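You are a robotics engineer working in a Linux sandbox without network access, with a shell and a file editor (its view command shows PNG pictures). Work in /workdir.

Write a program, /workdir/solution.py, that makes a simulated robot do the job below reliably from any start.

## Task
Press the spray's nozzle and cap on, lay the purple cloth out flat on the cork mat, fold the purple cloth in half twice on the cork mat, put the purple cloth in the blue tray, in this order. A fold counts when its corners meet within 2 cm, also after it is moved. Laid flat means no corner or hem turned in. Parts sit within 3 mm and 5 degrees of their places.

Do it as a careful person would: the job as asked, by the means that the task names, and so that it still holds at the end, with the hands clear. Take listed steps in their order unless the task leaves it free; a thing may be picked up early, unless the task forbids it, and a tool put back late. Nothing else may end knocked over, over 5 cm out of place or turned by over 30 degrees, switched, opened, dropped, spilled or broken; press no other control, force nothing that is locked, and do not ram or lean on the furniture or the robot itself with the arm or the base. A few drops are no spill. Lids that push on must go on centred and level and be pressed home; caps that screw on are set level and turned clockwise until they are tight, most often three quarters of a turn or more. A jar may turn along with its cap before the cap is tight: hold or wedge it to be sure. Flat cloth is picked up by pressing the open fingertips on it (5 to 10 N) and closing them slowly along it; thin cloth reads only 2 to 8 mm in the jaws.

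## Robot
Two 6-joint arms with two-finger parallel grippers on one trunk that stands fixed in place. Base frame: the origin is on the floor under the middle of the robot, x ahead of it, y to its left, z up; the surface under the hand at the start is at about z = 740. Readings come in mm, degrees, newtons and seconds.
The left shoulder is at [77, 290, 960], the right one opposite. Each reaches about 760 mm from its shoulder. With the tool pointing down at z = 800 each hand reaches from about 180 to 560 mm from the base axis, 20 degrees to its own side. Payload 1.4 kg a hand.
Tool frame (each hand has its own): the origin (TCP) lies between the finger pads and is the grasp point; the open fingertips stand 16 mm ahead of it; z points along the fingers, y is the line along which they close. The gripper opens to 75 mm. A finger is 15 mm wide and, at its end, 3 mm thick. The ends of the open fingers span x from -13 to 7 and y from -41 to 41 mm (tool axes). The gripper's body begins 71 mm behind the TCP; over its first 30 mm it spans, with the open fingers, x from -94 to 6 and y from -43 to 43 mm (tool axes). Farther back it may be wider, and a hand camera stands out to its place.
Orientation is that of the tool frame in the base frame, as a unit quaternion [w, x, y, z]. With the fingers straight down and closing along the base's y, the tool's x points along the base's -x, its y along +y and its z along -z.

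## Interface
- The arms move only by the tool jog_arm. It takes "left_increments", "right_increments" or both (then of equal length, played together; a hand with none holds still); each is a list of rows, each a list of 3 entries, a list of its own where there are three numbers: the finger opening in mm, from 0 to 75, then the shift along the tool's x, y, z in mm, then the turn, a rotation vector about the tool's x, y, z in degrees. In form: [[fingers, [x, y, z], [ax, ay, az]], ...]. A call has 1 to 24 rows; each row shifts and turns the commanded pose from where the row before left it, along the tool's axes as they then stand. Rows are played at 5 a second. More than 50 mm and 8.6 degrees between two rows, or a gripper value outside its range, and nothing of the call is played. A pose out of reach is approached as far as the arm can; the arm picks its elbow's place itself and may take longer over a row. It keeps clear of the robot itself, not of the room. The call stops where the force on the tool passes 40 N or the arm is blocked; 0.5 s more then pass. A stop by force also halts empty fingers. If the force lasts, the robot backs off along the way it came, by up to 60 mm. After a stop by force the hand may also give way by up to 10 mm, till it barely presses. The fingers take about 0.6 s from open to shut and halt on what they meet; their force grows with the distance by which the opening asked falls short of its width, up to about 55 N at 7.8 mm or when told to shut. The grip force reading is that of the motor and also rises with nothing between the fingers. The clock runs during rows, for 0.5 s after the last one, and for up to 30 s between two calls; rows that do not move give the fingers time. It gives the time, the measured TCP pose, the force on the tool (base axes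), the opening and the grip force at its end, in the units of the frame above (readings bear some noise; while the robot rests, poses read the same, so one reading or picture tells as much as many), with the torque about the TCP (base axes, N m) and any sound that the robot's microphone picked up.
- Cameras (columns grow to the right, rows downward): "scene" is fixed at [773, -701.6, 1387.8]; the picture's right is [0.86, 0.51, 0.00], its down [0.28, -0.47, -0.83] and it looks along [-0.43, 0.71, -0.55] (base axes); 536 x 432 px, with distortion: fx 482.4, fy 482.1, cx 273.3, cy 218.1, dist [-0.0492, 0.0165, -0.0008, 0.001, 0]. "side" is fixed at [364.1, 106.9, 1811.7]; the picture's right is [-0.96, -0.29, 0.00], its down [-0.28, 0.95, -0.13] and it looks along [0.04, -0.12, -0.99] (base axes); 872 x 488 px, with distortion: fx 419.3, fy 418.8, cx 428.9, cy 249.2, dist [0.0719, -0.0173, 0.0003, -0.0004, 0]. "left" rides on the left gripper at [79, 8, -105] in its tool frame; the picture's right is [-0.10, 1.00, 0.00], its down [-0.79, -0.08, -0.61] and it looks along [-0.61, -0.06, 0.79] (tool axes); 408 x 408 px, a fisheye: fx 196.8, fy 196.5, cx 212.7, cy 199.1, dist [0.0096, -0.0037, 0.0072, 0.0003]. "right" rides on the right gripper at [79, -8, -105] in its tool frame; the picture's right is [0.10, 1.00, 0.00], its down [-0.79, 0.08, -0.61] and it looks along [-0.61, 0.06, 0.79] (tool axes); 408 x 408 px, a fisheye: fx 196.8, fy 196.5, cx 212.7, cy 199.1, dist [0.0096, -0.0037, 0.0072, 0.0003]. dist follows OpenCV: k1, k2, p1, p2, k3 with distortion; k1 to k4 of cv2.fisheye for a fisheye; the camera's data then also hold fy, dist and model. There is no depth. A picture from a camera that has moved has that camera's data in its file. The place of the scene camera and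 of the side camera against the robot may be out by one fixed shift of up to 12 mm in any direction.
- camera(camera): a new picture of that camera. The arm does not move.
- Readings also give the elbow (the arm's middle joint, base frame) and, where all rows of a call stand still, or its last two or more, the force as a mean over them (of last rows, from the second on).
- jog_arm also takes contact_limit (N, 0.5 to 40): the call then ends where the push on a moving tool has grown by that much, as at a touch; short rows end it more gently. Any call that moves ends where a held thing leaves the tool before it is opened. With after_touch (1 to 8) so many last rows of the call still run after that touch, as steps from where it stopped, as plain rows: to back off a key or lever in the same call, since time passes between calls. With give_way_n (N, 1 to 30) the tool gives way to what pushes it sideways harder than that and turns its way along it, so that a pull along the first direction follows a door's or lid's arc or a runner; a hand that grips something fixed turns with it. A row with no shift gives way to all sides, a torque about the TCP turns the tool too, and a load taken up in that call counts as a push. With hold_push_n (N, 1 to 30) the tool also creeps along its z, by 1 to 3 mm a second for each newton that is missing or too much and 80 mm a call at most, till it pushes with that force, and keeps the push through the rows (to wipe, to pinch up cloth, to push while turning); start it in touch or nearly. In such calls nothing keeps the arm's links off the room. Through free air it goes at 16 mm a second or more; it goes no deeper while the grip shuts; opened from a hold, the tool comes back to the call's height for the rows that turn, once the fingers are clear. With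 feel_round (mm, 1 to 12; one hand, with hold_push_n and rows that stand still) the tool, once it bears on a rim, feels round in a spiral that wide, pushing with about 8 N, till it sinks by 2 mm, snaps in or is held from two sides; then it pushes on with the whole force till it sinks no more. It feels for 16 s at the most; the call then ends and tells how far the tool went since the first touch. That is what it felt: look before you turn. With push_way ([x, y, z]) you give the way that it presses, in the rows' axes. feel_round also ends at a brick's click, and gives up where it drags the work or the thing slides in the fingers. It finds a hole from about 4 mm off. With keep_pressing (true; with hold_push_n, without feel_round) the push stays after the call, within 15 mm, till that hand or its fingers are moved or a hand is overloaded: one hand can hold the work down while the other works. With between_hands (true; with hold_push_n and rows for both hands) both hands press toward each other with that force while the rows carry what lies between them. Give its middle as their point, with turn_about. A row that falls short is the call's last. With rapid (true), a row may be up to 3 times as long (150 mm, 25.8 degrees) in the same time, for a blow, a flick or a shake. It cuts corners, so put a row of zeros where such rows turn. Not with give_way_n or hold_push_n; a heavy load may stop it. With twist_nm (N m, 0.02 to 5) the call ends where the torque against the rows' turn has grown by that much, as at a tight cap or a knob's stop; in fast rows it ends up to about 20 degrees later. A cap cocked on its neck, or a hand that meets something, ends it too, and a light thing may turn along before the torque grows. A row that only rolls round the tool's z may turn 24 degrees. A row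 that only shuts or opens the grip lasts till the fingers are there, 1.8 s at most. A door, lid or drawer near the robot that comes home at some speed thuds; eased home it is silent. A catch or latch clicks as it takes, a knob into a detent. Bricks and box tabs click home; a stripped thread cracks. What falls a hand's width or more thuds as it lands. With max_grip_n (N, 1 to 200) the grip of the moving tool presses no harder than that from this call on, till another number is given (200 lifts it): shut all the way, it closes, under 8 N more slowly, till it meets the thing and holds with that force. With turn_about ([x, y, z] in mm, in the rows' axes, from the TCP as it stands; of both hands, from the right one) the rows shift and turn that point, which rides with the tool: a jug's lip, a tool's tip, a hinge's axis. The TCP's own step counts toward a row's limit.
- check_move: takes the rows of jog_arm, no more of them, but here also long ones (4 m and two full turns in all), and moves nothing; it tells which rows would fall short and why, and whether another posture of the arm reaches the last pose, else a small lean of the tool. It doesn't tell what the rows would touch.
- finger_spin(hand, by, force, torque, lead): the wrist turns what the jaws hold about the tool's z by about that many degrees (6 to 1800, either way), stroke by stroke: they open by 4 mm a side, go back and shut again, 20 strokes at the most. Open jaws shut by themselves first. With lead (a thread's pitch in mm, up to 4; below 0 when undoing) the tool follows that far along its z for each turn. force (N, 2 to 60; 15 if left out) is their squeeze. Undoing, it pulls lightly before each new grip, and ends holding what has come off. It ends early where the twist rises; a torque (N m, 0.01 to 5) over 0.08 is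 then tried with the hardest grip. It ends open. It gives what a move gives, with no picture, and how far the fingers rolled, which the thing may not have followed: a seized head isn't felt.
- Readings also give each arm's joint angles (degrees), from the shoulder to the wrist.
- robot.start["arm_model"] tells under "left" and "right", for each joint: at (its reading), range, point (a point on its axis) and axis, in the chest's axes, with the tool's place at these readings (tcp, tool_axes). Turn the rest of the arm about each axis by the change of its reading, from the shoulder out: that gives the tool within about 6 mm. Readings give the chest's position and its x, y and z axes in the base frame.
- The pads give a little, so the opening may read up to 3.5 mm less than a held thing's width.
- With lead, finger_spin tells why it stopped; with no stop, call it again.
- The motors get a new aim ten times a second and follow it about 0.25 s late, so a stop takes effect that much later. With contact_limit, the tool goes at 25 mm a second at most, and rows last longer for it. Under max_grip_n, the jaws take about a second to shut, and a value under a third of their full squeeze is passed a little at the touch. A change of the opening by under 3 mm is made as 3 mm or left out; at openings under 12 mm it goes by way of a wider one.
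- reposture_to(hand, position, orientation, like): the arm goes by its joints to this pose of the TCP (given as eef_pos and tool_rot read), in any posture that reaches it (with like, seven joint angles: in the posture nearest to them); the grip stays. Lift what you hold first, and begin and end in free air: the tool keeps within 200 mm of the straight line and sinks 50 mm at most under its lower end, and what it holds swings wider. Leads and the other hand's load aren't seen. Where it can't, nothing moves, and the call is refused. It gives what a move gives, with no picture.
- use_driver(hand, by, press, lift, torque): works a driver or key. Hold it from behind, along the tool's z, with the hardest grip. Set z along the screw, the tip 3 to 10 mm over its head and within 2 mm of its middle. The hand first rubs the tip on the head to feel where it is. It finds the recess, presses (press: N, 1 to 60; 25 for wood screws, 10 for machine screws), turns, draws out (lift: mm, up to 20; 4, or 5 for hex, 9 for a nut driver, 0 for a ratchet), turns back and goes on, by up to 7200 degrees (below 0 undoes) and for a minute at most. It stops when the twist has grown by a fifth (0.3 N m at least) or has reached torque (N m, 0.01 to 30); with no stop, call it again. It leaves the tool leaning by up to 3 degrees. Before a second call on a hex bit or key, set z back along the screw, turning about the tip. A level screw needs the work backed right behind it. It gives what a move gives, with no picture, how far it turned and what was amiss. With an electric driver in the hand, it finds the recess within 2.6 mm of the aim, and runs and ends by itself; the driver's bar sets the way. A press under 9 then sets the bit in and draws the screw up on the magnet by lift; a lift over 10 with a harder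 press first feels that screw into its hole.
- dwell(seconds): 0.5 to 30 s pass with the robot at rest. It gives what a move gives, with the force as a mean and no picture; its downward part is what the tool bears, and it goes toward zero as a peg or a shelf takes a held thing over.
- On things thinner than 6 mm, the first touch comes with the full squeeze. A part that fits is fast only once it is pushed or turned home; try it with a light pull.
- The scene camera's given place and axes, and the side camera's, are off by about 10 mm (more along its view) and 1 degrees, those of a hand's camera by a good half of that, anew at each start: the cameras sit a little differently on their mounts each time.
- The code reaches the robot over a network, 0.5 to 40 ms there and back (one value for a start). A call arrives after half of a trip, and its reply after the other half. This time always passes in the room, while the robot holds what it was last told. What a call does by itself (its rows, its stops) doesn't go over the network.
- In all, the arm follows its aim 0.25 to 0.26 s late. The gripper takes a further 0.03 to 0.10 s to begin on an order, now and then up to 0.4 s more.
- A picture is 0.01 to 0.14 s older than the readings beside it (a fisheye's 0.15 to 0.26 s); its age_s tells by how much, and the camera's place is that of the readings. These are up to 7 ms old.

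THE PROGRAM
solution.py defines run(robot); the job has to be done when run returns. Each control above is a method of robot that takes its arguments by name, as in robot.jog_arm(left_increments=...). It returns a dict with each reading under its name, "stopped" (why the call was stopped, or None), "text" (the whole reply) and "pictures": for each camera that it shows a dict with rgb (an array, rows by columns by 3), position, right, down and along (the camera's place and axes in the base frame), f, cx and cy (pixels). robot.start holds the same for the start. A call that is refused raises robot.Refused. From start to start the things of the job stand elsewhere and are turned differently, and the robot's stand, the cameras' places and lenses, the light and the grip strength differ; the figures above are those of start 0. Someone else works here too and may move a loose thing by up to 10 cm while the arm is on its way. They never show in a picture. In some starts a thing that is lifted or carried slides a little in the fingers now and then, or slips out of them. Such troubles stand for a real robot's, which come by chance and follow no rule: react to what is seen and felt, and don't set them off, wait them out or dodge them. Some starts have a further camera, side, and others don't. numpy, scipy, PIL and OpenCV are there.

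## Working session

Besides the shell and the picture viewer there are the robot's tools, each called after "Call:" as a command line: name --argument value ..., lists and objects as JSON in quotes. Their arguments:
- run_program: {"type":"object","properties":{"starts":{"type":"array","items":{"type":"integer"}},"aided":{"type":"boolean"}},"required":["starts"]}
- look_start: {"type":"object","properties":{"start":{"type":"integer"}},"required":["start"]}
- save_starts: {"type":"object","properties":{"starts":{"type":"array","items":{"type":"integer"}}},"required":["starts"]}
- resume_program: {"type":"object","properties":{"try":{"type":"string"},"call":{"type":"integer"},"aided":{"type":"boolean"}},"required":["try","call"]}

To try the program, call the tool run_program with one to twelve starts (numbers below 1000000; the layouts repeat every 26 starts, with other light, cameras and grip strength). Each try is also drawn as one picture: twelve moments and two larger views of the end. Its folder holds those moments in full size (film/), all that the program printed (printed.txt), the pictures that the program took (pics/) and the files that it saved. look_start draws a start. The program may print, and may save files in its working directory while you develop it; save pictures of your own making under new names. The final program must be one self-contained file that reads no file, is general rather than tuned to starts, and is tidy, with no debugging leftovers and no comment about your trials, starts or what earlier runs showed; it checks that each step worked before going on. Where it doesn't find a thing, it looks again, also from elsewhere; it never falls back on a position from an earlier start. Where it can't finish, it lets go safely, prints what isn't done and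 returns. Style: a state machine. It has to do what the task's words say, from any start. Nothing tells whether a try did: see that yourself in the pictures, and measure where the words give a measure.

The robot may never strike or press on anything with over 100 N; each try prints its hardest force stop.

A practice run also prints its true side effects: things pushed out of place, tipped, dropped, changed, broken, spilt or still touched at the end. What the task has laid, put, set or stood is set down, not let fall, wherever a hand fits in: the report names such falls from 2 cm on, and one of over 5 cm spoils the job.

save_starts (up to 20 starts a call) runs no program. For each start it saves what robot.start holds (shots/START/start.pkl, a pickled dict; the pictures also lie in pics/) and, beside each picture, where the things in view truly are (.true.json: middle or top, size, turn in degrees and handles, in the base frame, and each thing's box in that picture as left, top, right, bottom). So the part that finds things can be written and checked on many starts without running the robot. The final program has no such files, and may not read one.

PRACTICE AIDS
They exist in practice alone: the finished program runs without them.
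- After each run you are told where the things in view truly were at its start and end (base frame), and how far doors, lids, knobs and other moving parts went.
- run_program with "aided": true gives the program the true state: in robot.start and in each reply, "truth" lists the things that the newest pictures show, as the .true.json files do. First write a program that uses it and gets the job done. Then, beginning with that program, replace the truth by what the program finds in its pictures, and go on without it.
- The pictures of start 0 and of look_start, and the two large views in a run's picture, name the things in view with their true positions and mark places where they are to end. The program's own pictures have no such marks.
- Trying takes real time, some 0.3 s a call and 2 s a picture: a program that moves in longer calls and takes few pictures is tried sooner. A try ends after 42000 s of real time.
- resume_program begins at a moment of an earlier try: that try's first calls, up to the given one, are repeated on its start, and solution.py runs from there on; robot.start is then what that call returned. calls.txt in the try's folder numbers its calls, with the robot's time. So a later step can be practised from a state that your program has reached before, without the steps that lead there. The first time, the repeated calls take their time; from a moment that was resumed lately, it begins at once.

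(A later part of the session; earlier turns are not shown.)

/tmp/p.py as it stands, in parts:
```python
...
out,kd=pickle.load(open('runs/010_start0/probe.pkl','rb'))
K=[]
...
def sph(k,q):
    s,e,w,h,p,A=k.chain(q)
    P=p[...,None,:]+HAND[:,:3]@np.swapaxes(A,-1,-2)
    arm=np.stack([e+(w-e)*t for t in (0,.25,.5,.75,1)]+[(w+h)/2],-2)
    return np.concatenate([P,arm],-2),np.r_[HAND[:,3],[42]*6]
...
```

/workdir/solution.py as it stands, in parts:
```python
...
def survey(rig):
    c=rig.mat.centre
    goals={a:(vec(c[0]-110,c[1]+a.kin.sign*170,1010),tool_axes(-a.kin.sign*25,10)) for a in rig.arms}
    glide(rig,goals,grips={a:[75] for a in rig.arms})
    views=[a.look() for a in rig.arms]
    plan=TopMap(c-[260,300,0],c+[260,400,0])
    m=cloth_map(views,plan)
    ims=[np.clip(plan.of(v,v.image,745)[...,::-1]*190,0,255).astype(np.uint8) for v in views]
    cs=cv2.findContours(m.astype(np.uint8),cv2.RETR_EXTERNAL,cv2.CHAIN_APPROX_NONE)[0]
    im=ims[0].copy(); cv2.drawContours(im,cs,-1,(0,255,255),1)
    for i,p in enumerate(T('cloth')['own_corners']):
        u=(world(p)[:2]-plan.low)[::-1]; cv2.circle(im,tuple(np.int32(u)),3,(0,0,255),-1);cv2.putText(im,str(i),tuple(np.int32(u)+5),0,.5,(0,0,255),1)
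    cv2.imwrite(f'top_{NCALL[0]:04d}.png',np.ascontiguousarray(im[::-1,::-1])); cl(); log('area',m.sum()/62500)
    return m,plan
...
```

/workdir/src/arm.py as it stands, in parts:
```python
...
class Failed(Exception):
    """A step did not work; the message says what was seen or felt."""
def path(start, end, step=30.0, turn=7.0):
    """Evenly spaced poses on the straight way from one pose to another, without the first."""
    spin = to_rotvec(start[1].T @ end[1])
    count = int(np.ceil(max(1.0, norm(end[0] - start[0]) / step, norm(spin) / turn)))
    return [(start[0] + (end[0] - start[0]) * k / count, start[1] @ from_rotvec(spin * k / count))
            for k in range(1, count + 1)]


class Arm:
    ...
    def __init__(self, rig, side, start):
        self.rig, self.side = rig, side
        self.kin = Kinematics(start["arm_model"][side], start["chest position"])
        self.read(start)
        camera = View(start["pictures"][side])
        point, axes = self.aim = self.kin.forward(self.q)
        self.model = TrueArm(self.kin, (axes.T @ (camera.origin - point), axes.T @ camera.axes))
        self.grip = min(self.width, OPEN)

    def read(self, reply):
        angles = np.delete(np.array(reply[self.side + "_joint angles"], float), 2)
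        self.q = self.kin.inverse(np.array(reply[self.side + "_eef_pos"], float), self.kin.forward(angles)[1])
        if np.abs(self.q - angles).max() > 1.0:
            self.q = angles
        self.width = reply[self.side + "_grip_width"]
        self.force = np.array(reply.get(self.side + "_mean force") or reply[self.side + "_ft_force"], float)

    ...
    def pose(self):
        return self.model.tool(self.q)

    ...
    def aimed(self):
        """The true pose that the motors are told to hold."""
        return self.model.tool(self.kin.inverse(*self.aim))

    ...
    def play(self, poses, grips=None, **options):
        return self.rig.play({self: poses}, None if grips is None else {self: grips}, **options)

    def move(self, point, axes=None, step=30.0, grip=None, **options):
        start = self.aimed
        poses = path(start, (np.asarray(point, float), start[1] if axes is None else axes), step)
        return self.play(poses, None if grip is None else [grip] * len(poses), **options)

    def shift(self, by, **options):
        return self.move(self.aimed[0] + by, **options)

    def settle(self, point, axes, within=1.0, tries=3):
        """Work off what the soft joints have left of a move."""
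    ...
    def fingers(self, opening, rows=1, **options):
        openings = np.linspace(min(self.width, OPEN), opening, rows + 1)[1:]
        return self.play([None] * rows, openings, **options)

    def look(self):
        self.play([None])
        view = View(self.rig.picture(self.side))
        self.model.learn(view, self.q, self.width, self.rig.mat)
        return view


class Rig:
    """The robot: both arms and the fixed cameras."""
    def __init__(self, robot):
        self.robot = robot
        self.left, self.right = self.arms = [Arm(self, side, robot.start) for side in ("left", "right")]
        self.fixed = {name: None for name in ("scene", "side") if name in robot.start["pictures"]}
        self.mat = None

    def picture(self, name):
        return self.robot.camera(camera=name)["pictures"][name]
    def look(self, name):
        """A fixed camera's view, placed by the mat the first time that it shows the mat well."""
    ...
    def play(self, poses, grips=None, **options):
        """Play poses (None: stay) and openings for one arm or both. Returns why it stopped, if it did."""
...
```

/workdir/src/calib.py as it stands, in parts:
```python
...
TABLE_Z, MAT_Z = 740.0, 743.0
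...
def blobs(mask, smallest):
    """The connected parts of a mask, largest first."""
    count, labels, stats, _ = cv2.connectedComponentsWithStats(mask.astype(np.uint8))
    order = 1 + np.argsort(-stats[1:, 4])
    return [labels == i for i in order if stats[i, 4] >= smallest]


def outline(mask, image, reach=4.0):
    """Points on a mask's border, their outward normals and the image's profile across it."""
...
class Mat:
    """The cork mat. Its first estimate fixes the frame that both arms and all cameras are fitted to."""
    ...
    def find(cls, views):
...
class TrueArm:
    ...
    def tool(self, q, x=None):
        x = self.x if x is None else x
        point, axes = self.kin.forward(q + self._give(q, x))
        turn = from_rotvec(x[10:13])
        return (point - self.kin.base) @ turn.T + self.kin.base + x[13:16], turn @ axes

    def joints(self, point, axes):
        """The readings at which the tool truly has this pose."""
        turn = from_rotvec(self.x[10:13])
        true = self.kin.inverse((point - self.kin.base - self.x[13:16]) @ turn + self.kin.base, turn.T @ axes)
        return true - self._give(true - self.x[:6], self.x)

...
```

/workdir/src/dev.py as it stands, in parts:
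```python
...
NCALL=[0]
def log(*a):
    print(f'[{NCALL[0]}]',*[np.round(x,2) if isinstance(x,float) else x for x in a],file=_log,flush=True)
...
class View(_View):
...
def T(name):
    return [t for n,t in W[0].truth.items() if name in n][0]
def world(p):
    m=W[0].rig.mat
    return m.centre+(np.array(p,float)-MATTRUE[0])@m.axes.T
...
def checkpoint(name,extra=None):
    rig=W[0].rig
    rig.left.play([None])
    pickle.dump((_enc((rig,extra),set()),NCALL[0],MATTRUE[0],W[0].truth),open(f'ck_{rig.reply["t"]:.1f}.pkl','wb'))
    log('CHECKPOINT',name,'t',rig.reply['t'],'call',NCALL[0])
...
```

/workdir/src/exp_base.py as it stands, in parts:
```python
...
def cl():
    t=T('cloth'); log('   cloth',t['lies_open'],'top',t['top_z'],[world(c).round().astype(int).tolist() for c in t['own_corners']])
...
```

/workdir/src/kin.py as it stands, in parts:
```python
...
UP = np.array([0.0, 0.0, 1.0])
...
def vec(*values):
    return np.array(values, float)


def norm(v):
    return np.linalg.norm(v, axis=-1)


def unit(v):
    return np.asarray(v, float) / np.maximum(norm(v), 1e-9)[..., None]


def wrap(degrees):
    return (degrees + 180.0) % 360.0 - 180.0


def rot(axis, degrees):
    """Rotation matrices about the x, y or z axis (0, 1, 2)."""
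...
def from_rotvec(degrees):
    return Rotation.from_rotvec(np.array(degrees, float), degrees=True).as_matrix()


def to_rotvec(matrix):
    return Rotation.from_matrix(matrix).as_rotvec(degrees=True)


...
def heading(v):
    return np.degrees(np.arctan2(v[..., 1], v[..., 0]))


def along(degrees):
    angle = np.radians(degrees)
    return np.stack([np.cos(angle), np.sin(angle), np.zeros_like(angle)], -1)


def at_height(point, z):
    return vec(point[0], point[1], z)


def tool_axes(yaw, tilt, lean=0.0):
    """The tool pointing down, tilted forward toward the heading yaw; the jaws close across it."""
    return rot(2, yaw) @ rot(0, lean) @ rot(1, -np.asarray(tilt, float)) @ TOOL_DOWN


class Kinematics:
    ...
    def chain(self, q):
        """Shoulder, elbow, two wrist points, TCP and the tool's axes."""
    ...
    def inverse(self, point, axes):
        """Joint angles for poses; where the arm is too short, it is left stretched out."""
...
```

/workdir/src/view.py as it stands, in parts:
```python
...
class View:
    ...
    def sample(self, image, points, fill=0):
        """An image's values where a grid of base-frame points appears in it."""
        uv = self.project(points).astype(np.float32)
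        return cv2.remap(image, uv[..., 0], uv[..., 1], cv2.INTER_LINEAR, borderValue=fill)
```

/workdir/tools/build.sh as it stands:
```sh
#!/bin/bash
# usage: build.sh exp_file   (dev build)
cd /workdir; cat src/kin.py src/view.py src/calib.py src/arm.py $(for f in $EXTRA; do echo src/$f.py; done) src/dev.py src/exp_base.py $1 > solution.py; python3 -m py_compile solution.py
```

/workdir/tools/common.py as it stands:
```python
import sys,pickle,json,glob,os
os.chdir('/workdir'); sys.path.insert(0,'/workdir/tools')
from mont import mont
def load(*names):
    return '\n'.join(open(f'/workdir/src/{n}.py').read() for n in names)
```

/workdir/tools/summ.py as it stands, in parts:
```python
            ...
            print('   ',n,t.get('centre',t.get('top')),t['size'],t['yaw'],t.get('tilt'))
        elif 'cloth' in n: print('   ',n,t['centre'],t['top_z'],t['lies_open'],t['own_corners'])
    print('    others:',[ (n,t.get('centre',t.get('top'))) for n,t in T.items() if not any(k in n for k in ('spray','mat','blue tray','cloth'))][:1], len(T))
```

```bash
cd /workdir && cat >> /tmp/p.py <<'E'
print('----')
for name,ia,ib in (('arm-arm',[11]+list(range(14,20)),[11]+list(range(14,20))),('larm-rhand',[11]+list(range(14,20)),list(range(14))),('lhand-rarm',list(range(14)),[11]+list(range(14,20)))):
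    hit=[];free=[]
    for Q,t in out:
        (a,ra),(b,rb)=sph(K[0],Q[0]),sph(K[1],Q[1])
        D=(norm(a[:,:,None]-b[:,None])-ra[:,None]-rb)[:,ia][:,:,ib]; cl=D.reshape(15,-1).min(1)
        m=[int(x[0]) for x in re.findall(r'row (\d+): ([^;]*);',t['text']) if 'other' in x[1]]
        if m: hit.append(int(cl[min(m)-1]))
        else: free.append(int(cl.min()))
    print(name,np.percentile(hit,[0,10,50,90,100]),np.percentile(free,[0,10,50,90,100]))
for Q,t in out[:14]: print(t['text'][:330])
E
python3 /tmp/p.py | sed -n '/----/,$p'
```

```text
----
arm-arm [-10.  26.  42.  57. 106.] [-80. -63. -34.  10.  61.]
larm-rhand [ -6.   9.  36.  51. 127.] [-80. -60. -30.  -4.  17.]
lhand-rarm [-8.  5. 36. 49. 94.] [-80. -60. -32.  -0.  16.]
every row is in reach
right hand would fall short: row 15 (row 15: the arm would meet the other arm; short by 10.0 mm and 0.0 degrees; another posture of the arm reaches the last pose)
every row is in reach
every row is in reach
every row is in reach
left hand would fall short: row 9, 10, 11 (row 9: the arm would meet the other arm; short by 5.0 mm and 0.0 degrees; another posture of the arm reaches the last pose)
right hand would fall short: row 10, 11 (row 10: the arm would meet the other arm; short by 10.0 mm and 0.0 degrees; no clear posture reaches the last pose from he
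every row is in reach
left hand would fall short: row 7, 8, 9 (row 7: the arm would meet the other arm; short by 7.0 mm and 0.0 degrees; another posture of the arm reaches the last pose)
right hand would fall short: row 8, 9 (row 8: the arm would meet the other arm; short by 11.0 mm and 0.0 degrees; no clear posture reaches the last pose from here; i
every row is in reach
left hand would fall short: row 10, 11, 12 (row 10: the arm would meet the other arm; short by 9.0 mm and 0.0 degrees; another posture of the arm reaches the last pose)
right hand would fall short: row 11, 12 (row 11: the arm would meet the other arm; short by 10.0 mm and 0.0 degrees; no clear posture reaches the last pose from 
every row is in reach
left hand would fall short: row 11, 12 (row 11: the arm would meet the other arm; short by 11.0 mm and 0.0 degrees; another posture of the arm reaches the last pose)
right hand would fall short: row 10, 11 (row 10: the arm would meet the other arm; short by 11.0 mm and 0.0 degrees; another posture of the arm reaches the last pos
every row is in reach
every row is in reach
```

```bash
cd /workdir
cat > src/plan.py <<'E'


# ---------------------------------------------------------------- choosing postures

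PAD = vec(2.0, 0.0, 16.0)
HAND_BALLS = np.array([[-14, 20, -25, 14], [-14, -20, -25, 14], [-30, 20, -52, 22], [-30, -20, -52, 22],
                       [-72, 22, -88, 28], [-72, -22, -88, 28], [-20, 22, -88, 28], [-20, -22, -88, 28],
                       [-44, 0, -128, 46], [-44, 0, -166, 46], [30, 0, -125, 18], [79, 0, -108, 24]], float)
BALL_RADII = np.concatenate([HAND_BALLS[:, 3], np.full(6, 46.0)])
YAWS, TILTS = (grid.ravel() for grid in np.meshgrid(np.arange(-180.0, 180.0, 7.5), np.arange(-20.0, 76.0, 5.0)))
POSTURES = tool_axes(YAWS, TILTS)


def angle_between(a, b):
    return np.degrees(np.arccos(np.clip(((a * b).sum((-1, -2)) - 1.0) / 2.0, -1.0, 1.0)))


def lowest_tip(axes):
    """How far the fingertips reach below the TCP."""
    return -axes[..., 2, 2] * 16.0 + np.maximum(-axes[..., 2, 0] * 7.0, axes[..., 2, 0] * 13.0)


def tip_pose(tip, axes):
    """The pose that puts the fingertips' middle over a point and their lowest corner at its height."""
    point = tip - axes @ PAD
    point[..., 2] = tip[2] + lowest_tip(axes)
    return point, axes


def tip_of(pose):
    return at_height(pose[0] + pose[1] @ PAD, pose[0][2] - lowest_tip(pose[1]))


def balls(arm, point, axes):
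    """Centres of balls that cover the hand and the forearm."""
    _, elbow, wrist, hand = arm.kin.chain(arm.kin.inverse(point, axes))[:4]
    links = [elbow + (wrist - elbow) * share for share in (0.0, 0.25, 0.5, 0.75, 1.0)] + [(wrist + hand) / 2]
    return np.concatenate([point[..., None, :] + HAND_BALLS[:, :3] @ np.swapaxes(axes, -1, -2), np.stack(links, -2)], -2)


def gap(first, second):
    """The least distance between two sets of balls."""
    return (norm(first[..., :, None, :] - second[..., None, :, :]) - BALL_RADII[:, None] - BALL_RADII).min((-1, -2))


def headroom(centres, posts):
    """The least distance of balls from the bench and from upright posts (place, radius, top)."""
    room = centres[..., 2] - MAT_Z
    for place, radius, top in posts:
        beside = np.maximum(norm(centres[..., :2] - place[:2]) - radius, 0.0)
        room = np.minimum(room, np.hypot(beside, np.maximum(centres[..., 2] - top, 0.0)))
    return (room - BALL_RADII).min(-1)


def rated(arm, tip, cost, lifts=(0.0,), spare=3.0):
    """Adds to each posture's cost what it lacks of reach and room at a fingertip point."""
    for lift in lifts:
        point, axes = tip_pose(tip + UP * lift, POSTURES)
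        margin = arm.margin(point, axes)
        room = headroom(balls(arm, point, axes), arm.rig.posts)
        cost = cost + 1000.0 * (margin < spare) + 4.0 * np.maximum(8.0 - margin, 0.0)
        cost = cost + 1000.0 * (room < 2.0) + 2.0 * np.maximum(12.0 - room, 0.0)
    return cost


def best_postures(tips, costs):
    """The cheapest posture for each arm that keeps the arms apart, and the cost of them all."""
    arms = list(tips)
    order = [np.argsort(costs[arm])[:90] for arm in arms]
    if len(arms) == 1:
        return {arms[0]: POSTURES[order[0][0]]}, costs[arms[0]].min()
    first, second = (balls(arm, *tip_pose(tips[arm], POSTURES[best])) for arm, best in zip(arms, order))
    apart = gap(first[:, None], second[None])
    total = costs[arms[0]][order[0]][:, None] + costs[arms[1]][order[1]]
    total = total + 1000.0 * (apart < 12.0) + 2.0 * np.maximum(40.0 - apart, 0.0)
    picks = np.unravel_index(total.argmin(), total.shape)
    return {arm: POSTURES[best[pick]] for arm, best, pick in zip(arms, order, picks)}, total.min()


def glide(rig, goals, grips=None, step=35.0):
    """Move hands through free air by their joints, together."""
    ends = {arm: (arm.kin.inverse(*arm.aim), arm.model.joints(*pose)) for arm, pose in goals.items()}
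    for count in range(1, 200):
        ways = {arm: arm.model.tool(a + (b - a) * np.linspace(0, 1, count + 1)[:, None]) for arm, (a, b) in ends.items()}
        if all(norm(np.diff(points, axis=0)).max() < step and angle_between(axes[1:], axes[:-1]).max() < 7.5
               for points, axes in ways.values()):
            break
    return rig.play({arm: list(zip(points[1:], axes[1:])) for arm, (points, axes) in ways.items()}, grips)


def carry(rig, ways, wishes, step=22.0, **options):
    """Lead fingertips along ways together, each hand as near as it can be to the axes wished for."""
    last = {arm: arm.aimed for arm in ways}
    poses = {arm: [] for arm in ways}
    for k in range(len(next(iter(ways.values())))):
        tips = {arm: way[k] for arm, way in ways.items()}
        costs = {arm: rated(arm, tips[arm], angle_between(POSTURES, wishes[arm][k])
                            + angle_between(POSTURES, last[arm][1]) ** 2 / 40.0) for arm in ways}
        postures, cost = best_postures(tips, costs)
        if cost > 1000.0:
            raise Failed("the hands cannot follow the way that the cloth has to go")
        goals = {arm: tip_pose(tips[arm], postures[arm]) for arm in ways}
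        count = max(len(path(last[arm], goals[arm], step)) for arm in ways)
        for arm in ways:
            start, spin = tip_of(last[arm]), to_rotvec(last[arm][1].T @ postures[arm])
            poses[arm] += [tip_pose(start + (tips[arm] - start) * share, last[arm][1] @ from_rotvec(spin * share))
                           for share in np.arange(1, count + 1) / count]
        last = goals
    return rig.play(poses, **options)
E
cat > src/clothsee.py <<'E'


# ---------------------------------------------------------------- seeing the cloth

def purple(image):
    """How purple each pixel is, from 0 to 1."""
    red, green, blue = np.moveaxis(image, -1, 0)
    return np.clip((np.minimum(red, blue) - green) / (red + green + blue + 0.08) / 0.07, 0.0, 1.0)


class TopMap:
    """A plan of the bench at 1 mm a cell; rows run along x and columns along y."""

    def __init__(self, low, high):
        self.low = np.asarray(low, float)[:2]
        x, y = np.meshgrid(np.arange(low[0], high[0]), np.arange(low[1], high[1]), indexing="ij")
        self.xy = np.stack([x, y], -1)

    def of(self, view, image, z):
        return view.sample(image, np.dstack([self.xy, np.full(self.xy.shape[:2], z)]))


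def cloth_map(views, plan, z=MAT_Z + 2.0):
    """Cells that some view shows purple and none shows as bare bench, mat or tray."""
    cloth, bare = [], []
    for view in views:
        score = purple(view.image)
        red, green, blue = np.moveaxis(view.image, -1, 0)
        open_ground = (view.image.max(-1) > 0.55) | (red > 1.5 * blue + 0.05)
        cloth.append(plan.of(view, score, z))
        bare.append(plan.of(view, (1.0 - score) * open_ground.astype(np.float32), z))
    return (np.max(cloth, axis=0) > 0.5) & (np.max(bare, axis=0) < 0.5)


class Outline:
    """The cloth's outline on the bench, as points 1 mm apart, with its convex corners."""

    def __init__(self, mask, plan):
        contour = max(cv2.findContours(mask.astype(np.uint8), cv2.RETR_EXTERNAL, cv2.CHAIN_APPROX_NONE)[0], key=len)
        points = ndimage.gaussian_filter1d(contour[:, 0, ::-1] + plan.low, 1.5, axis=0, mode="wrap")
        points = np.vstack([points, points[:1]])
        length = np.concatenate([[0.0], np.cumsum(norm(np.diff(points, axis=0)))])
        steps = np.arange(0.0, length[-1], 1.0)
        self.points = np.column_stack([np.interp(steps, length, column) for column in points.T] + [0 * steps + MAT_Z])
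        self.area = cv2.contourArea(contour)
        self.centre = at_height(plan.xy[mask].mean(0), MAT_Z)
        if self.turning(20).sum() < 0:
            self.points = self.points[::-1]
        turning = self.turning(22)
        peaks = (turning == ndimage.maximum_filter1d(turning, 41, mode="wrap")) & (turning > 28.0)
        self.corners = [Corner(self, index) for index in np.flatnonzero(peaks)]

    def turning(self, reach):
        ahead = np.roll(self.points, -reach, 0) - self.points
        return wrap(heading(ahead) - heading(np.roll(ahead, reach, 0)))

    def stretch(self, first, last):
        return self.points[np.arange(first, last) % len(self.points)]


class Corner:
    """A convex corner of the outline: its point, its inner angle and the direction into the cloth."""

    def __init__(self, outline, index):
        self.index = index
        self.point = outline.points[index]
        back, ahead = outline.stretch(index - 40, index - 8)[::-1], outline.stretch(index + 8, index + 40)
        self.sides = [unit(side[16:].mean(0) - side[:16].mean(0)) for side in (back, ahead)]
        self.angle = np.degrees(np.arccos(np.clip(self.sides[0] @ self.sides[1], -1.0, 1.0)))
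        self.inward = unit(unit(back.mean(0) - self.point) + unit(ahead.mean(0) - self.point))
E
python3 - <<'E'
import re
s=open('/workdir/src/arm.py').read()
s=s.replace("        self.mat = None\n","        self.mat = None\n        self.posts = []\n")
open('/workdir/src/arm.py','w').write(s)
E
cat > src/exp_base.py <<'E'
def calibrate(w):
    rig=w.rig=Rig(w)
    rig.mat=Mat.find([View(w.start['pictures'][n]) for n in rig.fixed])
    c=rig.mat.centre
    table=[(250,-80,250,-20,0,0),(150,-20,200,-60,15,0),(130,40,150,20,25,10),(110,-60,130,-90,-15,10),(120,-60,230,40,-10,-15),(200,60,220,-30,35,0),(170,-110,160,-30,10,-20)]
    for arm in rig.arms:
        s=arm.kin.sign
        for y,x,z,yaw,tilt,lean in table:
            p=vec(np.clip(c[0],420,470)+x,c[1]+s*y,c[2]+(max(z,185) if s<0 and y>125 else z));R=tool_axes(s*yaw,tilt,s*lean)
            m=arm.margin(p,R)
            if m<2: log('skip',arm.side,p,m); continue
            glide(rig,{arm:(p,R)}); v=arm.look()
        log(arm.side,len(arm.model.poses),len(arm.model.tips))
        glide(rig,{arm:(vec(290,s*300,1020),tool_axes(0,0))})
    for n in rig.fixed: rig.look(n)
    rig.posts=[(world(T('bottle')['centre']),22,875)]
    return rig
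def tc(): return np.array([world(c) for c in T('cloth')['own_corners']])
def cl():
    t=T('cloth'); log('   cloth',t['lies_open'],'top',t['top_z'],tc().round().astype(int).tolist())
def snap(rig,*cams):
    for c in cams: rig.look(c) if c in rig.fixed else getattr(rig,c).look()
    cl()
def draw(view,plan,o=None,marks=(),tag=''):
    im=np.clip(plan.of(view,view.image,745)[::-1,::-1,::-1]*190,0,255).astype(np.uint8).copy()
    px=lambda p: tuple(np.int32(np.array(im.shape[:2])-1-(np.asarray(p)[:2]-plan.low))[::-1].tolist())
    if o is not None:
        for p in o.points[::3]: cv2.circle(im,px(p),0,(0,255,255),-1)
        for k in o.corners: cv2.putText(im,str(int(k.angle)),px(k.point-k.inward*14),0,.4,(255,255,255),1)
    for i,p in enumerate(tc()):
        cv2.circle(im,px(p),3,(0,0,255),-1);cv2.putText(im,f'{i}:{int(p[2]-743)}',px(p+[-14,0,0]),0,.45,(0,0,255),1)
    for p in marks: cv2.circle(im,px(p),6,(0,255,0),1)
    cv2.putText(im,f"{tag} open {T('cloth')['lies_open']} area {o.area/62500 if o else 0:.2f}",(5,im.shape[0]-8),0,.55,(0,255,255),2)
    cv2.imwrite(f'top_{NCALL[0]:04d}.png',im)
def survey(rig,wide=False):
    c=rig.mat.centre
    goals={a:(vec(min(c[0]-90,410),c[1]+a.kin.sign*150+(150 if wide else 0),1010),tool_axes(-a.kin.sign*25+(25 if wide else 0),22)) for a in rig.arms}
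    glide(rig,goals,grips={a:[75] for a in rig.arms})
    views=[a.look() for a in rig.arms]
    plan=TopMap(c-[230,250,0],c+[230,520 if wide else 250,0])
    m=blobs(cloth_map(views,plan),500)[0]
    o=Outline(m,plan); cl()
    return o,plan,views
def pinch_cost(jaw):
    off=np.abs(wrap(2*(YAWS+90-heading(jaw))))/2
    return off*1.5+np.abs(TILTS-12)*0.7
def plan_pinch(spots):
    costs={a:rated(a,p,pinch_cost(jaw)+0.15*np.abs(wrap(YAWS-heading(p-a.kin.base))),(0,70)) for a,(p,jaw) in spots.items()}
    return best_postures({a:s[0] for a,s in spots.items()},costs)
def pinch(arm,tip,axes,opening=30,push=6,rows=6):
    arm.move(*tip_pose(tip+UP*12,axes),step=15,grip=opening)
    arm.settle(*tip_pose(tip+UP*12,axes),within=1.5,tries=1)
    arm.shift(vec(0,0,-24),step=3,contact_limit=4)
    t0=tip_of(arm.pose)
    arm.fingers(0,rows,hold_push_n=push,push_way=(arm.axes.T@-UP).tolist())
    log('pinch',arm.side,'off',t0-tip,tip_of(arm.pose)-tip,'w',arm.width,'F',arm.force)
def hover(rig,tips,postures,up=70):
    glide(rig,{a:tip_pose(tips[a]+UP*(up+70),postures[a]) for a in tips})
    rig.play({a:path(a.aimed,tip_pose(tips[a]+UP*up,postures[a])) for a in tips})
def release(rig,arms,opening=30,up=60,touch=True):
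    for a in arms:
        if touch: a.shift(vec(0,0,-(tip_of(a.aimed)[2]-MAT_Z)-6),step=3,contact_limit=3)
    rig.play({a:[None]*4 for a in arms},{a:np.linspace(0,opening,5)[1:] for a in arms})
    rig.play({a:path(a.aimed,(a.aimed[0]+vec(0,0,up),a.aimed[1]),12) for a in arms})
def line(points,step=60):
    out=[]
    for a,b in zip(points,points[1:]):
        n=int(np.ceil(norm(b-a).max()/step)); out+=[a+(b-a)*k/n for k in range(1,n+1)]
    return out
def spread(rig,span=None):
    L,R=rig.arms; c=rig.mat.centre
    pl,pr=tip_of(L.pose),tip_of(R.pose); mid=(pl+pr)/2; d=norm((pl-pr)[:2]); a0=wrap(heading(pl-pr)-90)
    span=span or d
    xe=np.clip(450,c[0]-45,c[0]+30)-125+12
    way=[mid,at_height(mid,MAT_Z+110),vec(xe+230,c[1],MAT_Z+300),vec(xe+310,c[1],MAT_Z+265),vec(xe+70,c[1],MAT_Z+30),vec(xe,c[1],MAT_Z+14)]
    way=line([np.r_[p,a*2,s] for p,a,s in zip(way,[a0,a0,0,0,0,0],[d,d,span,span,span,span])])
    ways={a:[w[:3]+a.kin.sign*w[4]/2*along(90+w[3]/2) for w in way] for a in rig.arms}
    wishes={a:[rot(2,w[3]/2-a0)@a.axes for w in way] for a in rig.arms}
    carry(rig,ways,wishes)
    log('spread',d,span,a0,'w',L.width,R.width)
def first(rig):
    L,R=rig.arms; c=rig.mat.centre
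    o,plan,views=survey(rig,True)
    k=min(o.corners,key=lambda k:k.point[1])
    tip=k.point+unit(o.centre-k.point)*22
    draw(views[0],plan,o,[tip],'heap')
    glide(rig,{R:(vec(290,-300,1020),tool_axes(0,0))})
    P,cost=plan_pinch({L:(tip,np.cross(UP,k.inward))}); hover(rig,{L:tip},P,90)
    pinch(L,tip,P[L],50)
    x=min(c[0],450)
    way=line([tip,tip+UP*120,vec(x,c[1]+290,MAT_Z+330),vec(x,c[1]-50,MAT_Z+40),vec(x,c[1]-130,MAT_Z+16)])
    carry(rig,{L:way},{L:[tool_axes(-45,15)]*len(way)})
    log('first w',L.width)
    release(rig,[L])
def take(rig,ks,inset=16,opening=30,mode='S'):
    L,R=rig.arms; best=None
    for a,b in (ks,ks[::-1]):
        spots={arm:(k.point+k.inward*inset,np.cross(UP,k.inward) if mode=='S' else k.inward) for arm,k in ((L,a),(R,b))}
        P,cost=plan_pinch(spots); cost+=0.5*abs(wrap(heading(a.point-b.point)-90))
        if best is None or cost<best[0]: best=cost,P,{arm:s[0] for arm,s in spots.items()}
    cost,P,tips=best; log('take cost',cost,[(int(heading(-A[:,0])),int(np.degrees(np.arcsin(-A[2,0])))) for A in P.values()])
    hover(rig,tips,P)
    for a in rig.arms: a.look()
    for a in rig.arms: pinch(a,tips[a],P[a],opening)
E
cat > /tmp/e.py <<'E'
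def choose(o):
    C=tc(); lab=[]
    for k in o.corners:
        d=norm((C-k.point)[:,:2]); lab.append(d.argmin() if d.min()<18 and np.sort(d)[1]>35 else -1)
    best=None
    for i,a in enumerate(o.corners):
        for j,b in enumerate(o.corners[:i]):
            d=norm(a.point-b.point); s=-abs(d-245)+60*(lab[i]>=0)+60*(lab[j]>=0)
            if lab[i]>=0 and lab[j]>=0: s+=200 if (lab[i]-lab[j])%2 else -300
            s-=0.1*(a.point[0]+b.point[0])/2
            if d<140: s-=500
            if best is None or s>best[0]: best=s,(a,b),(lab[i],lab[j])
    log('choose',best[0],best[2]); return best[1]
def experiment(w,rig,extra):
    rig=calibrate(w); L,R=rig.arms
    first(rig)
    for n in range(4):
        o,plan,views=survey(rig)
        ks=choose(o); draw(views[0],plan,o,[k.point for k in ks],f's{n}')
        checkpoint(f's{n}')
        if n==3 or T('cloth')['lies_open']>0.97: break
        take(rig,ks); spread(rig); release(rig,[L,R])
E
EXTRA="plan clothsee" tools/build.sh /tmp/e.py
```

```text
(no output)
```

Call:
run_program --starts '[0,1,2,3]' --aided true

```text
start 0: the program ran to its end; ended at 241 s after 148 calls; force stops 0; side effects: none; picture: runs/011_start0/film.png
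truly, at the start (base frame, mm): screen spray bottle middle [486.0, -245.0, 797.0], turned -74.0 degrees; black spray nozzle middle [389.0, -268.0, 748.0], turned 77.0 degrees; teal spray cap middle [341.0, -250.0, 753.0], turned 71.0 degrees; purple cloth middle [371.0, 322.0, 759.0], its own corners [[451.0, 321.0, 743.0], [423.0, 248.0, 741.0], [302.0, 335.0, 741.0], [381.0, 419.0, 741.0]], 24% lying open; cork mat top [438.0, -20.0, 743.0], turned -90.0 degrees; blue tray top [633.0, 310.0, 744.0], turned -90.0 degrees; new display middle [391.0, -406.0, 755.0], turned -90.0 degrees; cracked display middle [458.0, -557.0, 775.0], turned -90.0 degrees; blue keypad cover middle [458.0, -583.0, 777.0], turned -90.0 degrees; small parts board middle [463.0, -406.0, 746.0], turned -90.0 degrees; red scrap tray middle [463.0, -751.0, 752.0], turned -90.0 degrees
truly, at the end (base frame, mm): screen spray bottle middle [486.0, -245.0, 797.0], turned -74.0 degrees; black spray nozzle middle [389.0, -268.0, 748.0], turned 77.0 degrees; teal spray cap middle [341.0, -250.0, 753.0], turned 71.0 degrees; purple cloth middle [431.0, -11.0, 746.0], its own corners [[572.0, 135.0, 749.0], [523.0, -126.0, 744.0], [350.0, -152.0, 752.0], [346.0, 126.0, 750.0]], 83% lying open; cork mat top [438.0, -20.0, 743.0], turned -90.0 degrees; blue tray top [633.0, 310.0, 744.0], turned -90.0 degrees; new display middle [391.0, -406.0, 755.0], turned -90.0 degrees; small parts board middle [463.0, -406.0, 746.0], turned -90.0 degrees; blue tray middle [633.0, 310.0, 755.0], turned -90.0 degrees

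start 1: the program ran to its end; ended at 226 s after 149 calls; force stops 0; side effects: none; picture: runs/011_start1/film.png
truly, at the start (base frame, mm): screen spray bottle middle [488.0, -296.0, 797.0], turned 156.0 degrees; black spray nozzle middle [517.0, -355.0, 748.0], turned 59.0 degrees; teal spray cap middle [403.0, -334.0, 753.0], turned -171.0 degrees; purple cloth middle [458.0, 277.0, 761.0], its own corners [[535.0, 284.0, 752.0], [497.0, 222.0, 741.0], [389.0, 252.0, 741.0], [397.0, 376.0, 741.0]], 30% lying open; cork mat top [538.0, -70.0, 743.0], turned -90.0 degrees; blue tray top [733.0, 260.0, 744.0], turned -90.0 degrees; new display middle [491.0, -456.0, 755.0], turned -90.0 degrees; cracked display middle [558.0, -607.0, 775.0], turned -90.0 degrees; small parts board middle [563.0, -456.0, 746.0], turned -90.0 degrees; blue keypad cover middle [558.0, -633.0, 777.0], turned -90.0 degrees
truly, at the end (base frame, mm): screen spray bottle middle [488.0, -296.0, 797.0], turned 156.0 degrees; black spray nozzle middle [517.0, -355.0, 748.0], turned 59.0 degrees; teal spray cap middle [403.0, -334.0, 753.0], turned -171.0 degrees; purple cloth middle [573.0, 46.0, 755.0], its own corners [[434.0, 56.0, 744.0], [601.0, 82.0, 744.0], [588.0, -6.0, 745.0], [643.0, 59.0, 744.0]], 30% lying open; cork mat top [538.0, -70.0, 743.0], turned -90.0 degrees; blue tray top [733.0, 260.0, 744.0], turned -90.0 degrees; new display middle [491.0, -456.0, 755.0], turned -90.0 degrees; small parts board middle [563.0, -456.0, 746.0], turned -90.0 degrees

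start 2: the program ran to its end; ended at 239 s after 148 calls; force stops 0; side effects: none; picture: runs/011_start2/film.png
truly, at the start (base frame, mm): screen spray bottle middle [296.0, -282.0, 797.0], turned -51.0 degrees; black spray nozzle middle [410.0, -270.0, 748.0], turned 41.0 degrees; teal spray cap middle [606.0, -227.0, 753.0], turned -101.0 degrees; purple cloth middle [356.0, 263.0, 757.0], its own corners [[438.0, 274.0, 742.0], [401.0, 203.0, 741.0], [280.0, 263.0, 741.0], [301.0, 387.0, 741.0]], 32% lying open; cork mat top [388.0, -20.0, 743.0], turned -90.0 degrees; blue tray top [583.0, 310.0, 744.0], turned -90.0 degrees; new display middle [341.0, -406.0, 755.0], turned -90.0 degrees; cracked display middle [408.0, -557.0, 775.0], turned -90.0 degrees; blue keypad cover middle [408.0, -583.0, 777.0], turned -90.0 degrees; small parts board middle [413.0, -406.0, 746.0], turned -90.0 degrees; blue tray middle [583.0, 310.0, 755.0], turned -90.0 degrees; red scrap tray middle [413.0, -751.0, 752.0], turned -90.0 degrees; keypad cellphone leaflet middle [647.0, -583.0, 873.0], turned -90.0 degrees
truly, at the end (base frame, mm): screen spray bottle middle [296.0, -282.0, 797.0], turned -51.0 degrees; black spray nozzle middle [410.0, -270.0, 748.0], turned 41.0 degrees; teal spray cap middle [606.0, -227.0, 753.0], turned -101.0 degrees; purple cloth middle [351.0, -79.0, 750.0], its own corners [[306.0, 121.0, 745.0], [503.0, -60.0, 744.0], [367.0, -182.0, 752.0], [394.0, -111.0, 757.0]], 49% lying open; cork mat top [388.0, -20.0, 743.0], turned -90.0 degrees; blue tray top [583.0, 310.0, 744.0], turned -90.0 degrees; new display middle [341.0, -406.0, 755.0], turned -90.0 degrees; small parts board middle [413.0, -406.0,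 746.0], turned -90.0 degrees; blue tray middle [583.0, 310.0, 755.0], turned -90.0 degrees

start 3: the program ran to its end; ended at 247 s after 151 calls; force stops 2, the hardest at 49 N; side effects: none; picture: runs/011_start3/film.png
truly, at the start (base frame, mm): screen spray bottle middle [352.0, -407.0, 797.0], turned -98.0 degrees; black spray nozzle middle [435.0, -234.0, 748.0], turned -66.0 degrees; teal spray cap middle [425.0, -281.0, 753.0], turned -25.0 degrees; purple cloth middle [435.0, 336.0, 760.0], its own corners [[512.0, 374.0, 743.0], [502.0, 288.0, 742.0], [373.0, 289.0, 741.0], [401.0, 379.0, 793.0]], 24% lying open; cork mat top [488.0, -20.0, 743.0], turned -90.0 degrees; blue tray top [683.0, 310.0, 744.0], turned -90.0 degrees; new display middle [441.0, -406.0, 755.0], turned -90.0 degrees; cracked display middle [508.0, -557.0, 775.0], turned -90.0 degrees; blue keypad cover middle [508.0, -583.0, 777.0], turned -90.0 degrees; small parts board middle [513.0, -406.0, 746.0], turned -90.0 degrees
truly, at the end (base frame, mm): screen spray bottle middle [352.0, -407.0, 797.0], turned -98.0 degrees; black spray nozzle middle [435.0, -234.0, 748.0], turned -66.0 degrees; teal spray cap middle [425.0, -281.0, 753.0], turned -25.0 degrees; purple cloth middle [489.0, -110.0, 761.0], its own corners [[313.0, -126.0, 758.0], [543.0, -179.0, 751.0], [487.0, -110.0, 746.0], [579.0, -87.0, 780.0]], 25% lying open; cork mat top [488.0, -20.0, 743.0], turned -90.0 degrees; blue tray top [683.0, 310.0, 744.0], turned -90.0 degrees; new display middle [441.0, -406.0, 755.0], turned -90.0 degrees; small parts board middle [513.0, -406.0, 746.0], turned -90.0 degrees; blue tray middle [683.0, 310.0, 755.0], turned -90.0 degrees
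```

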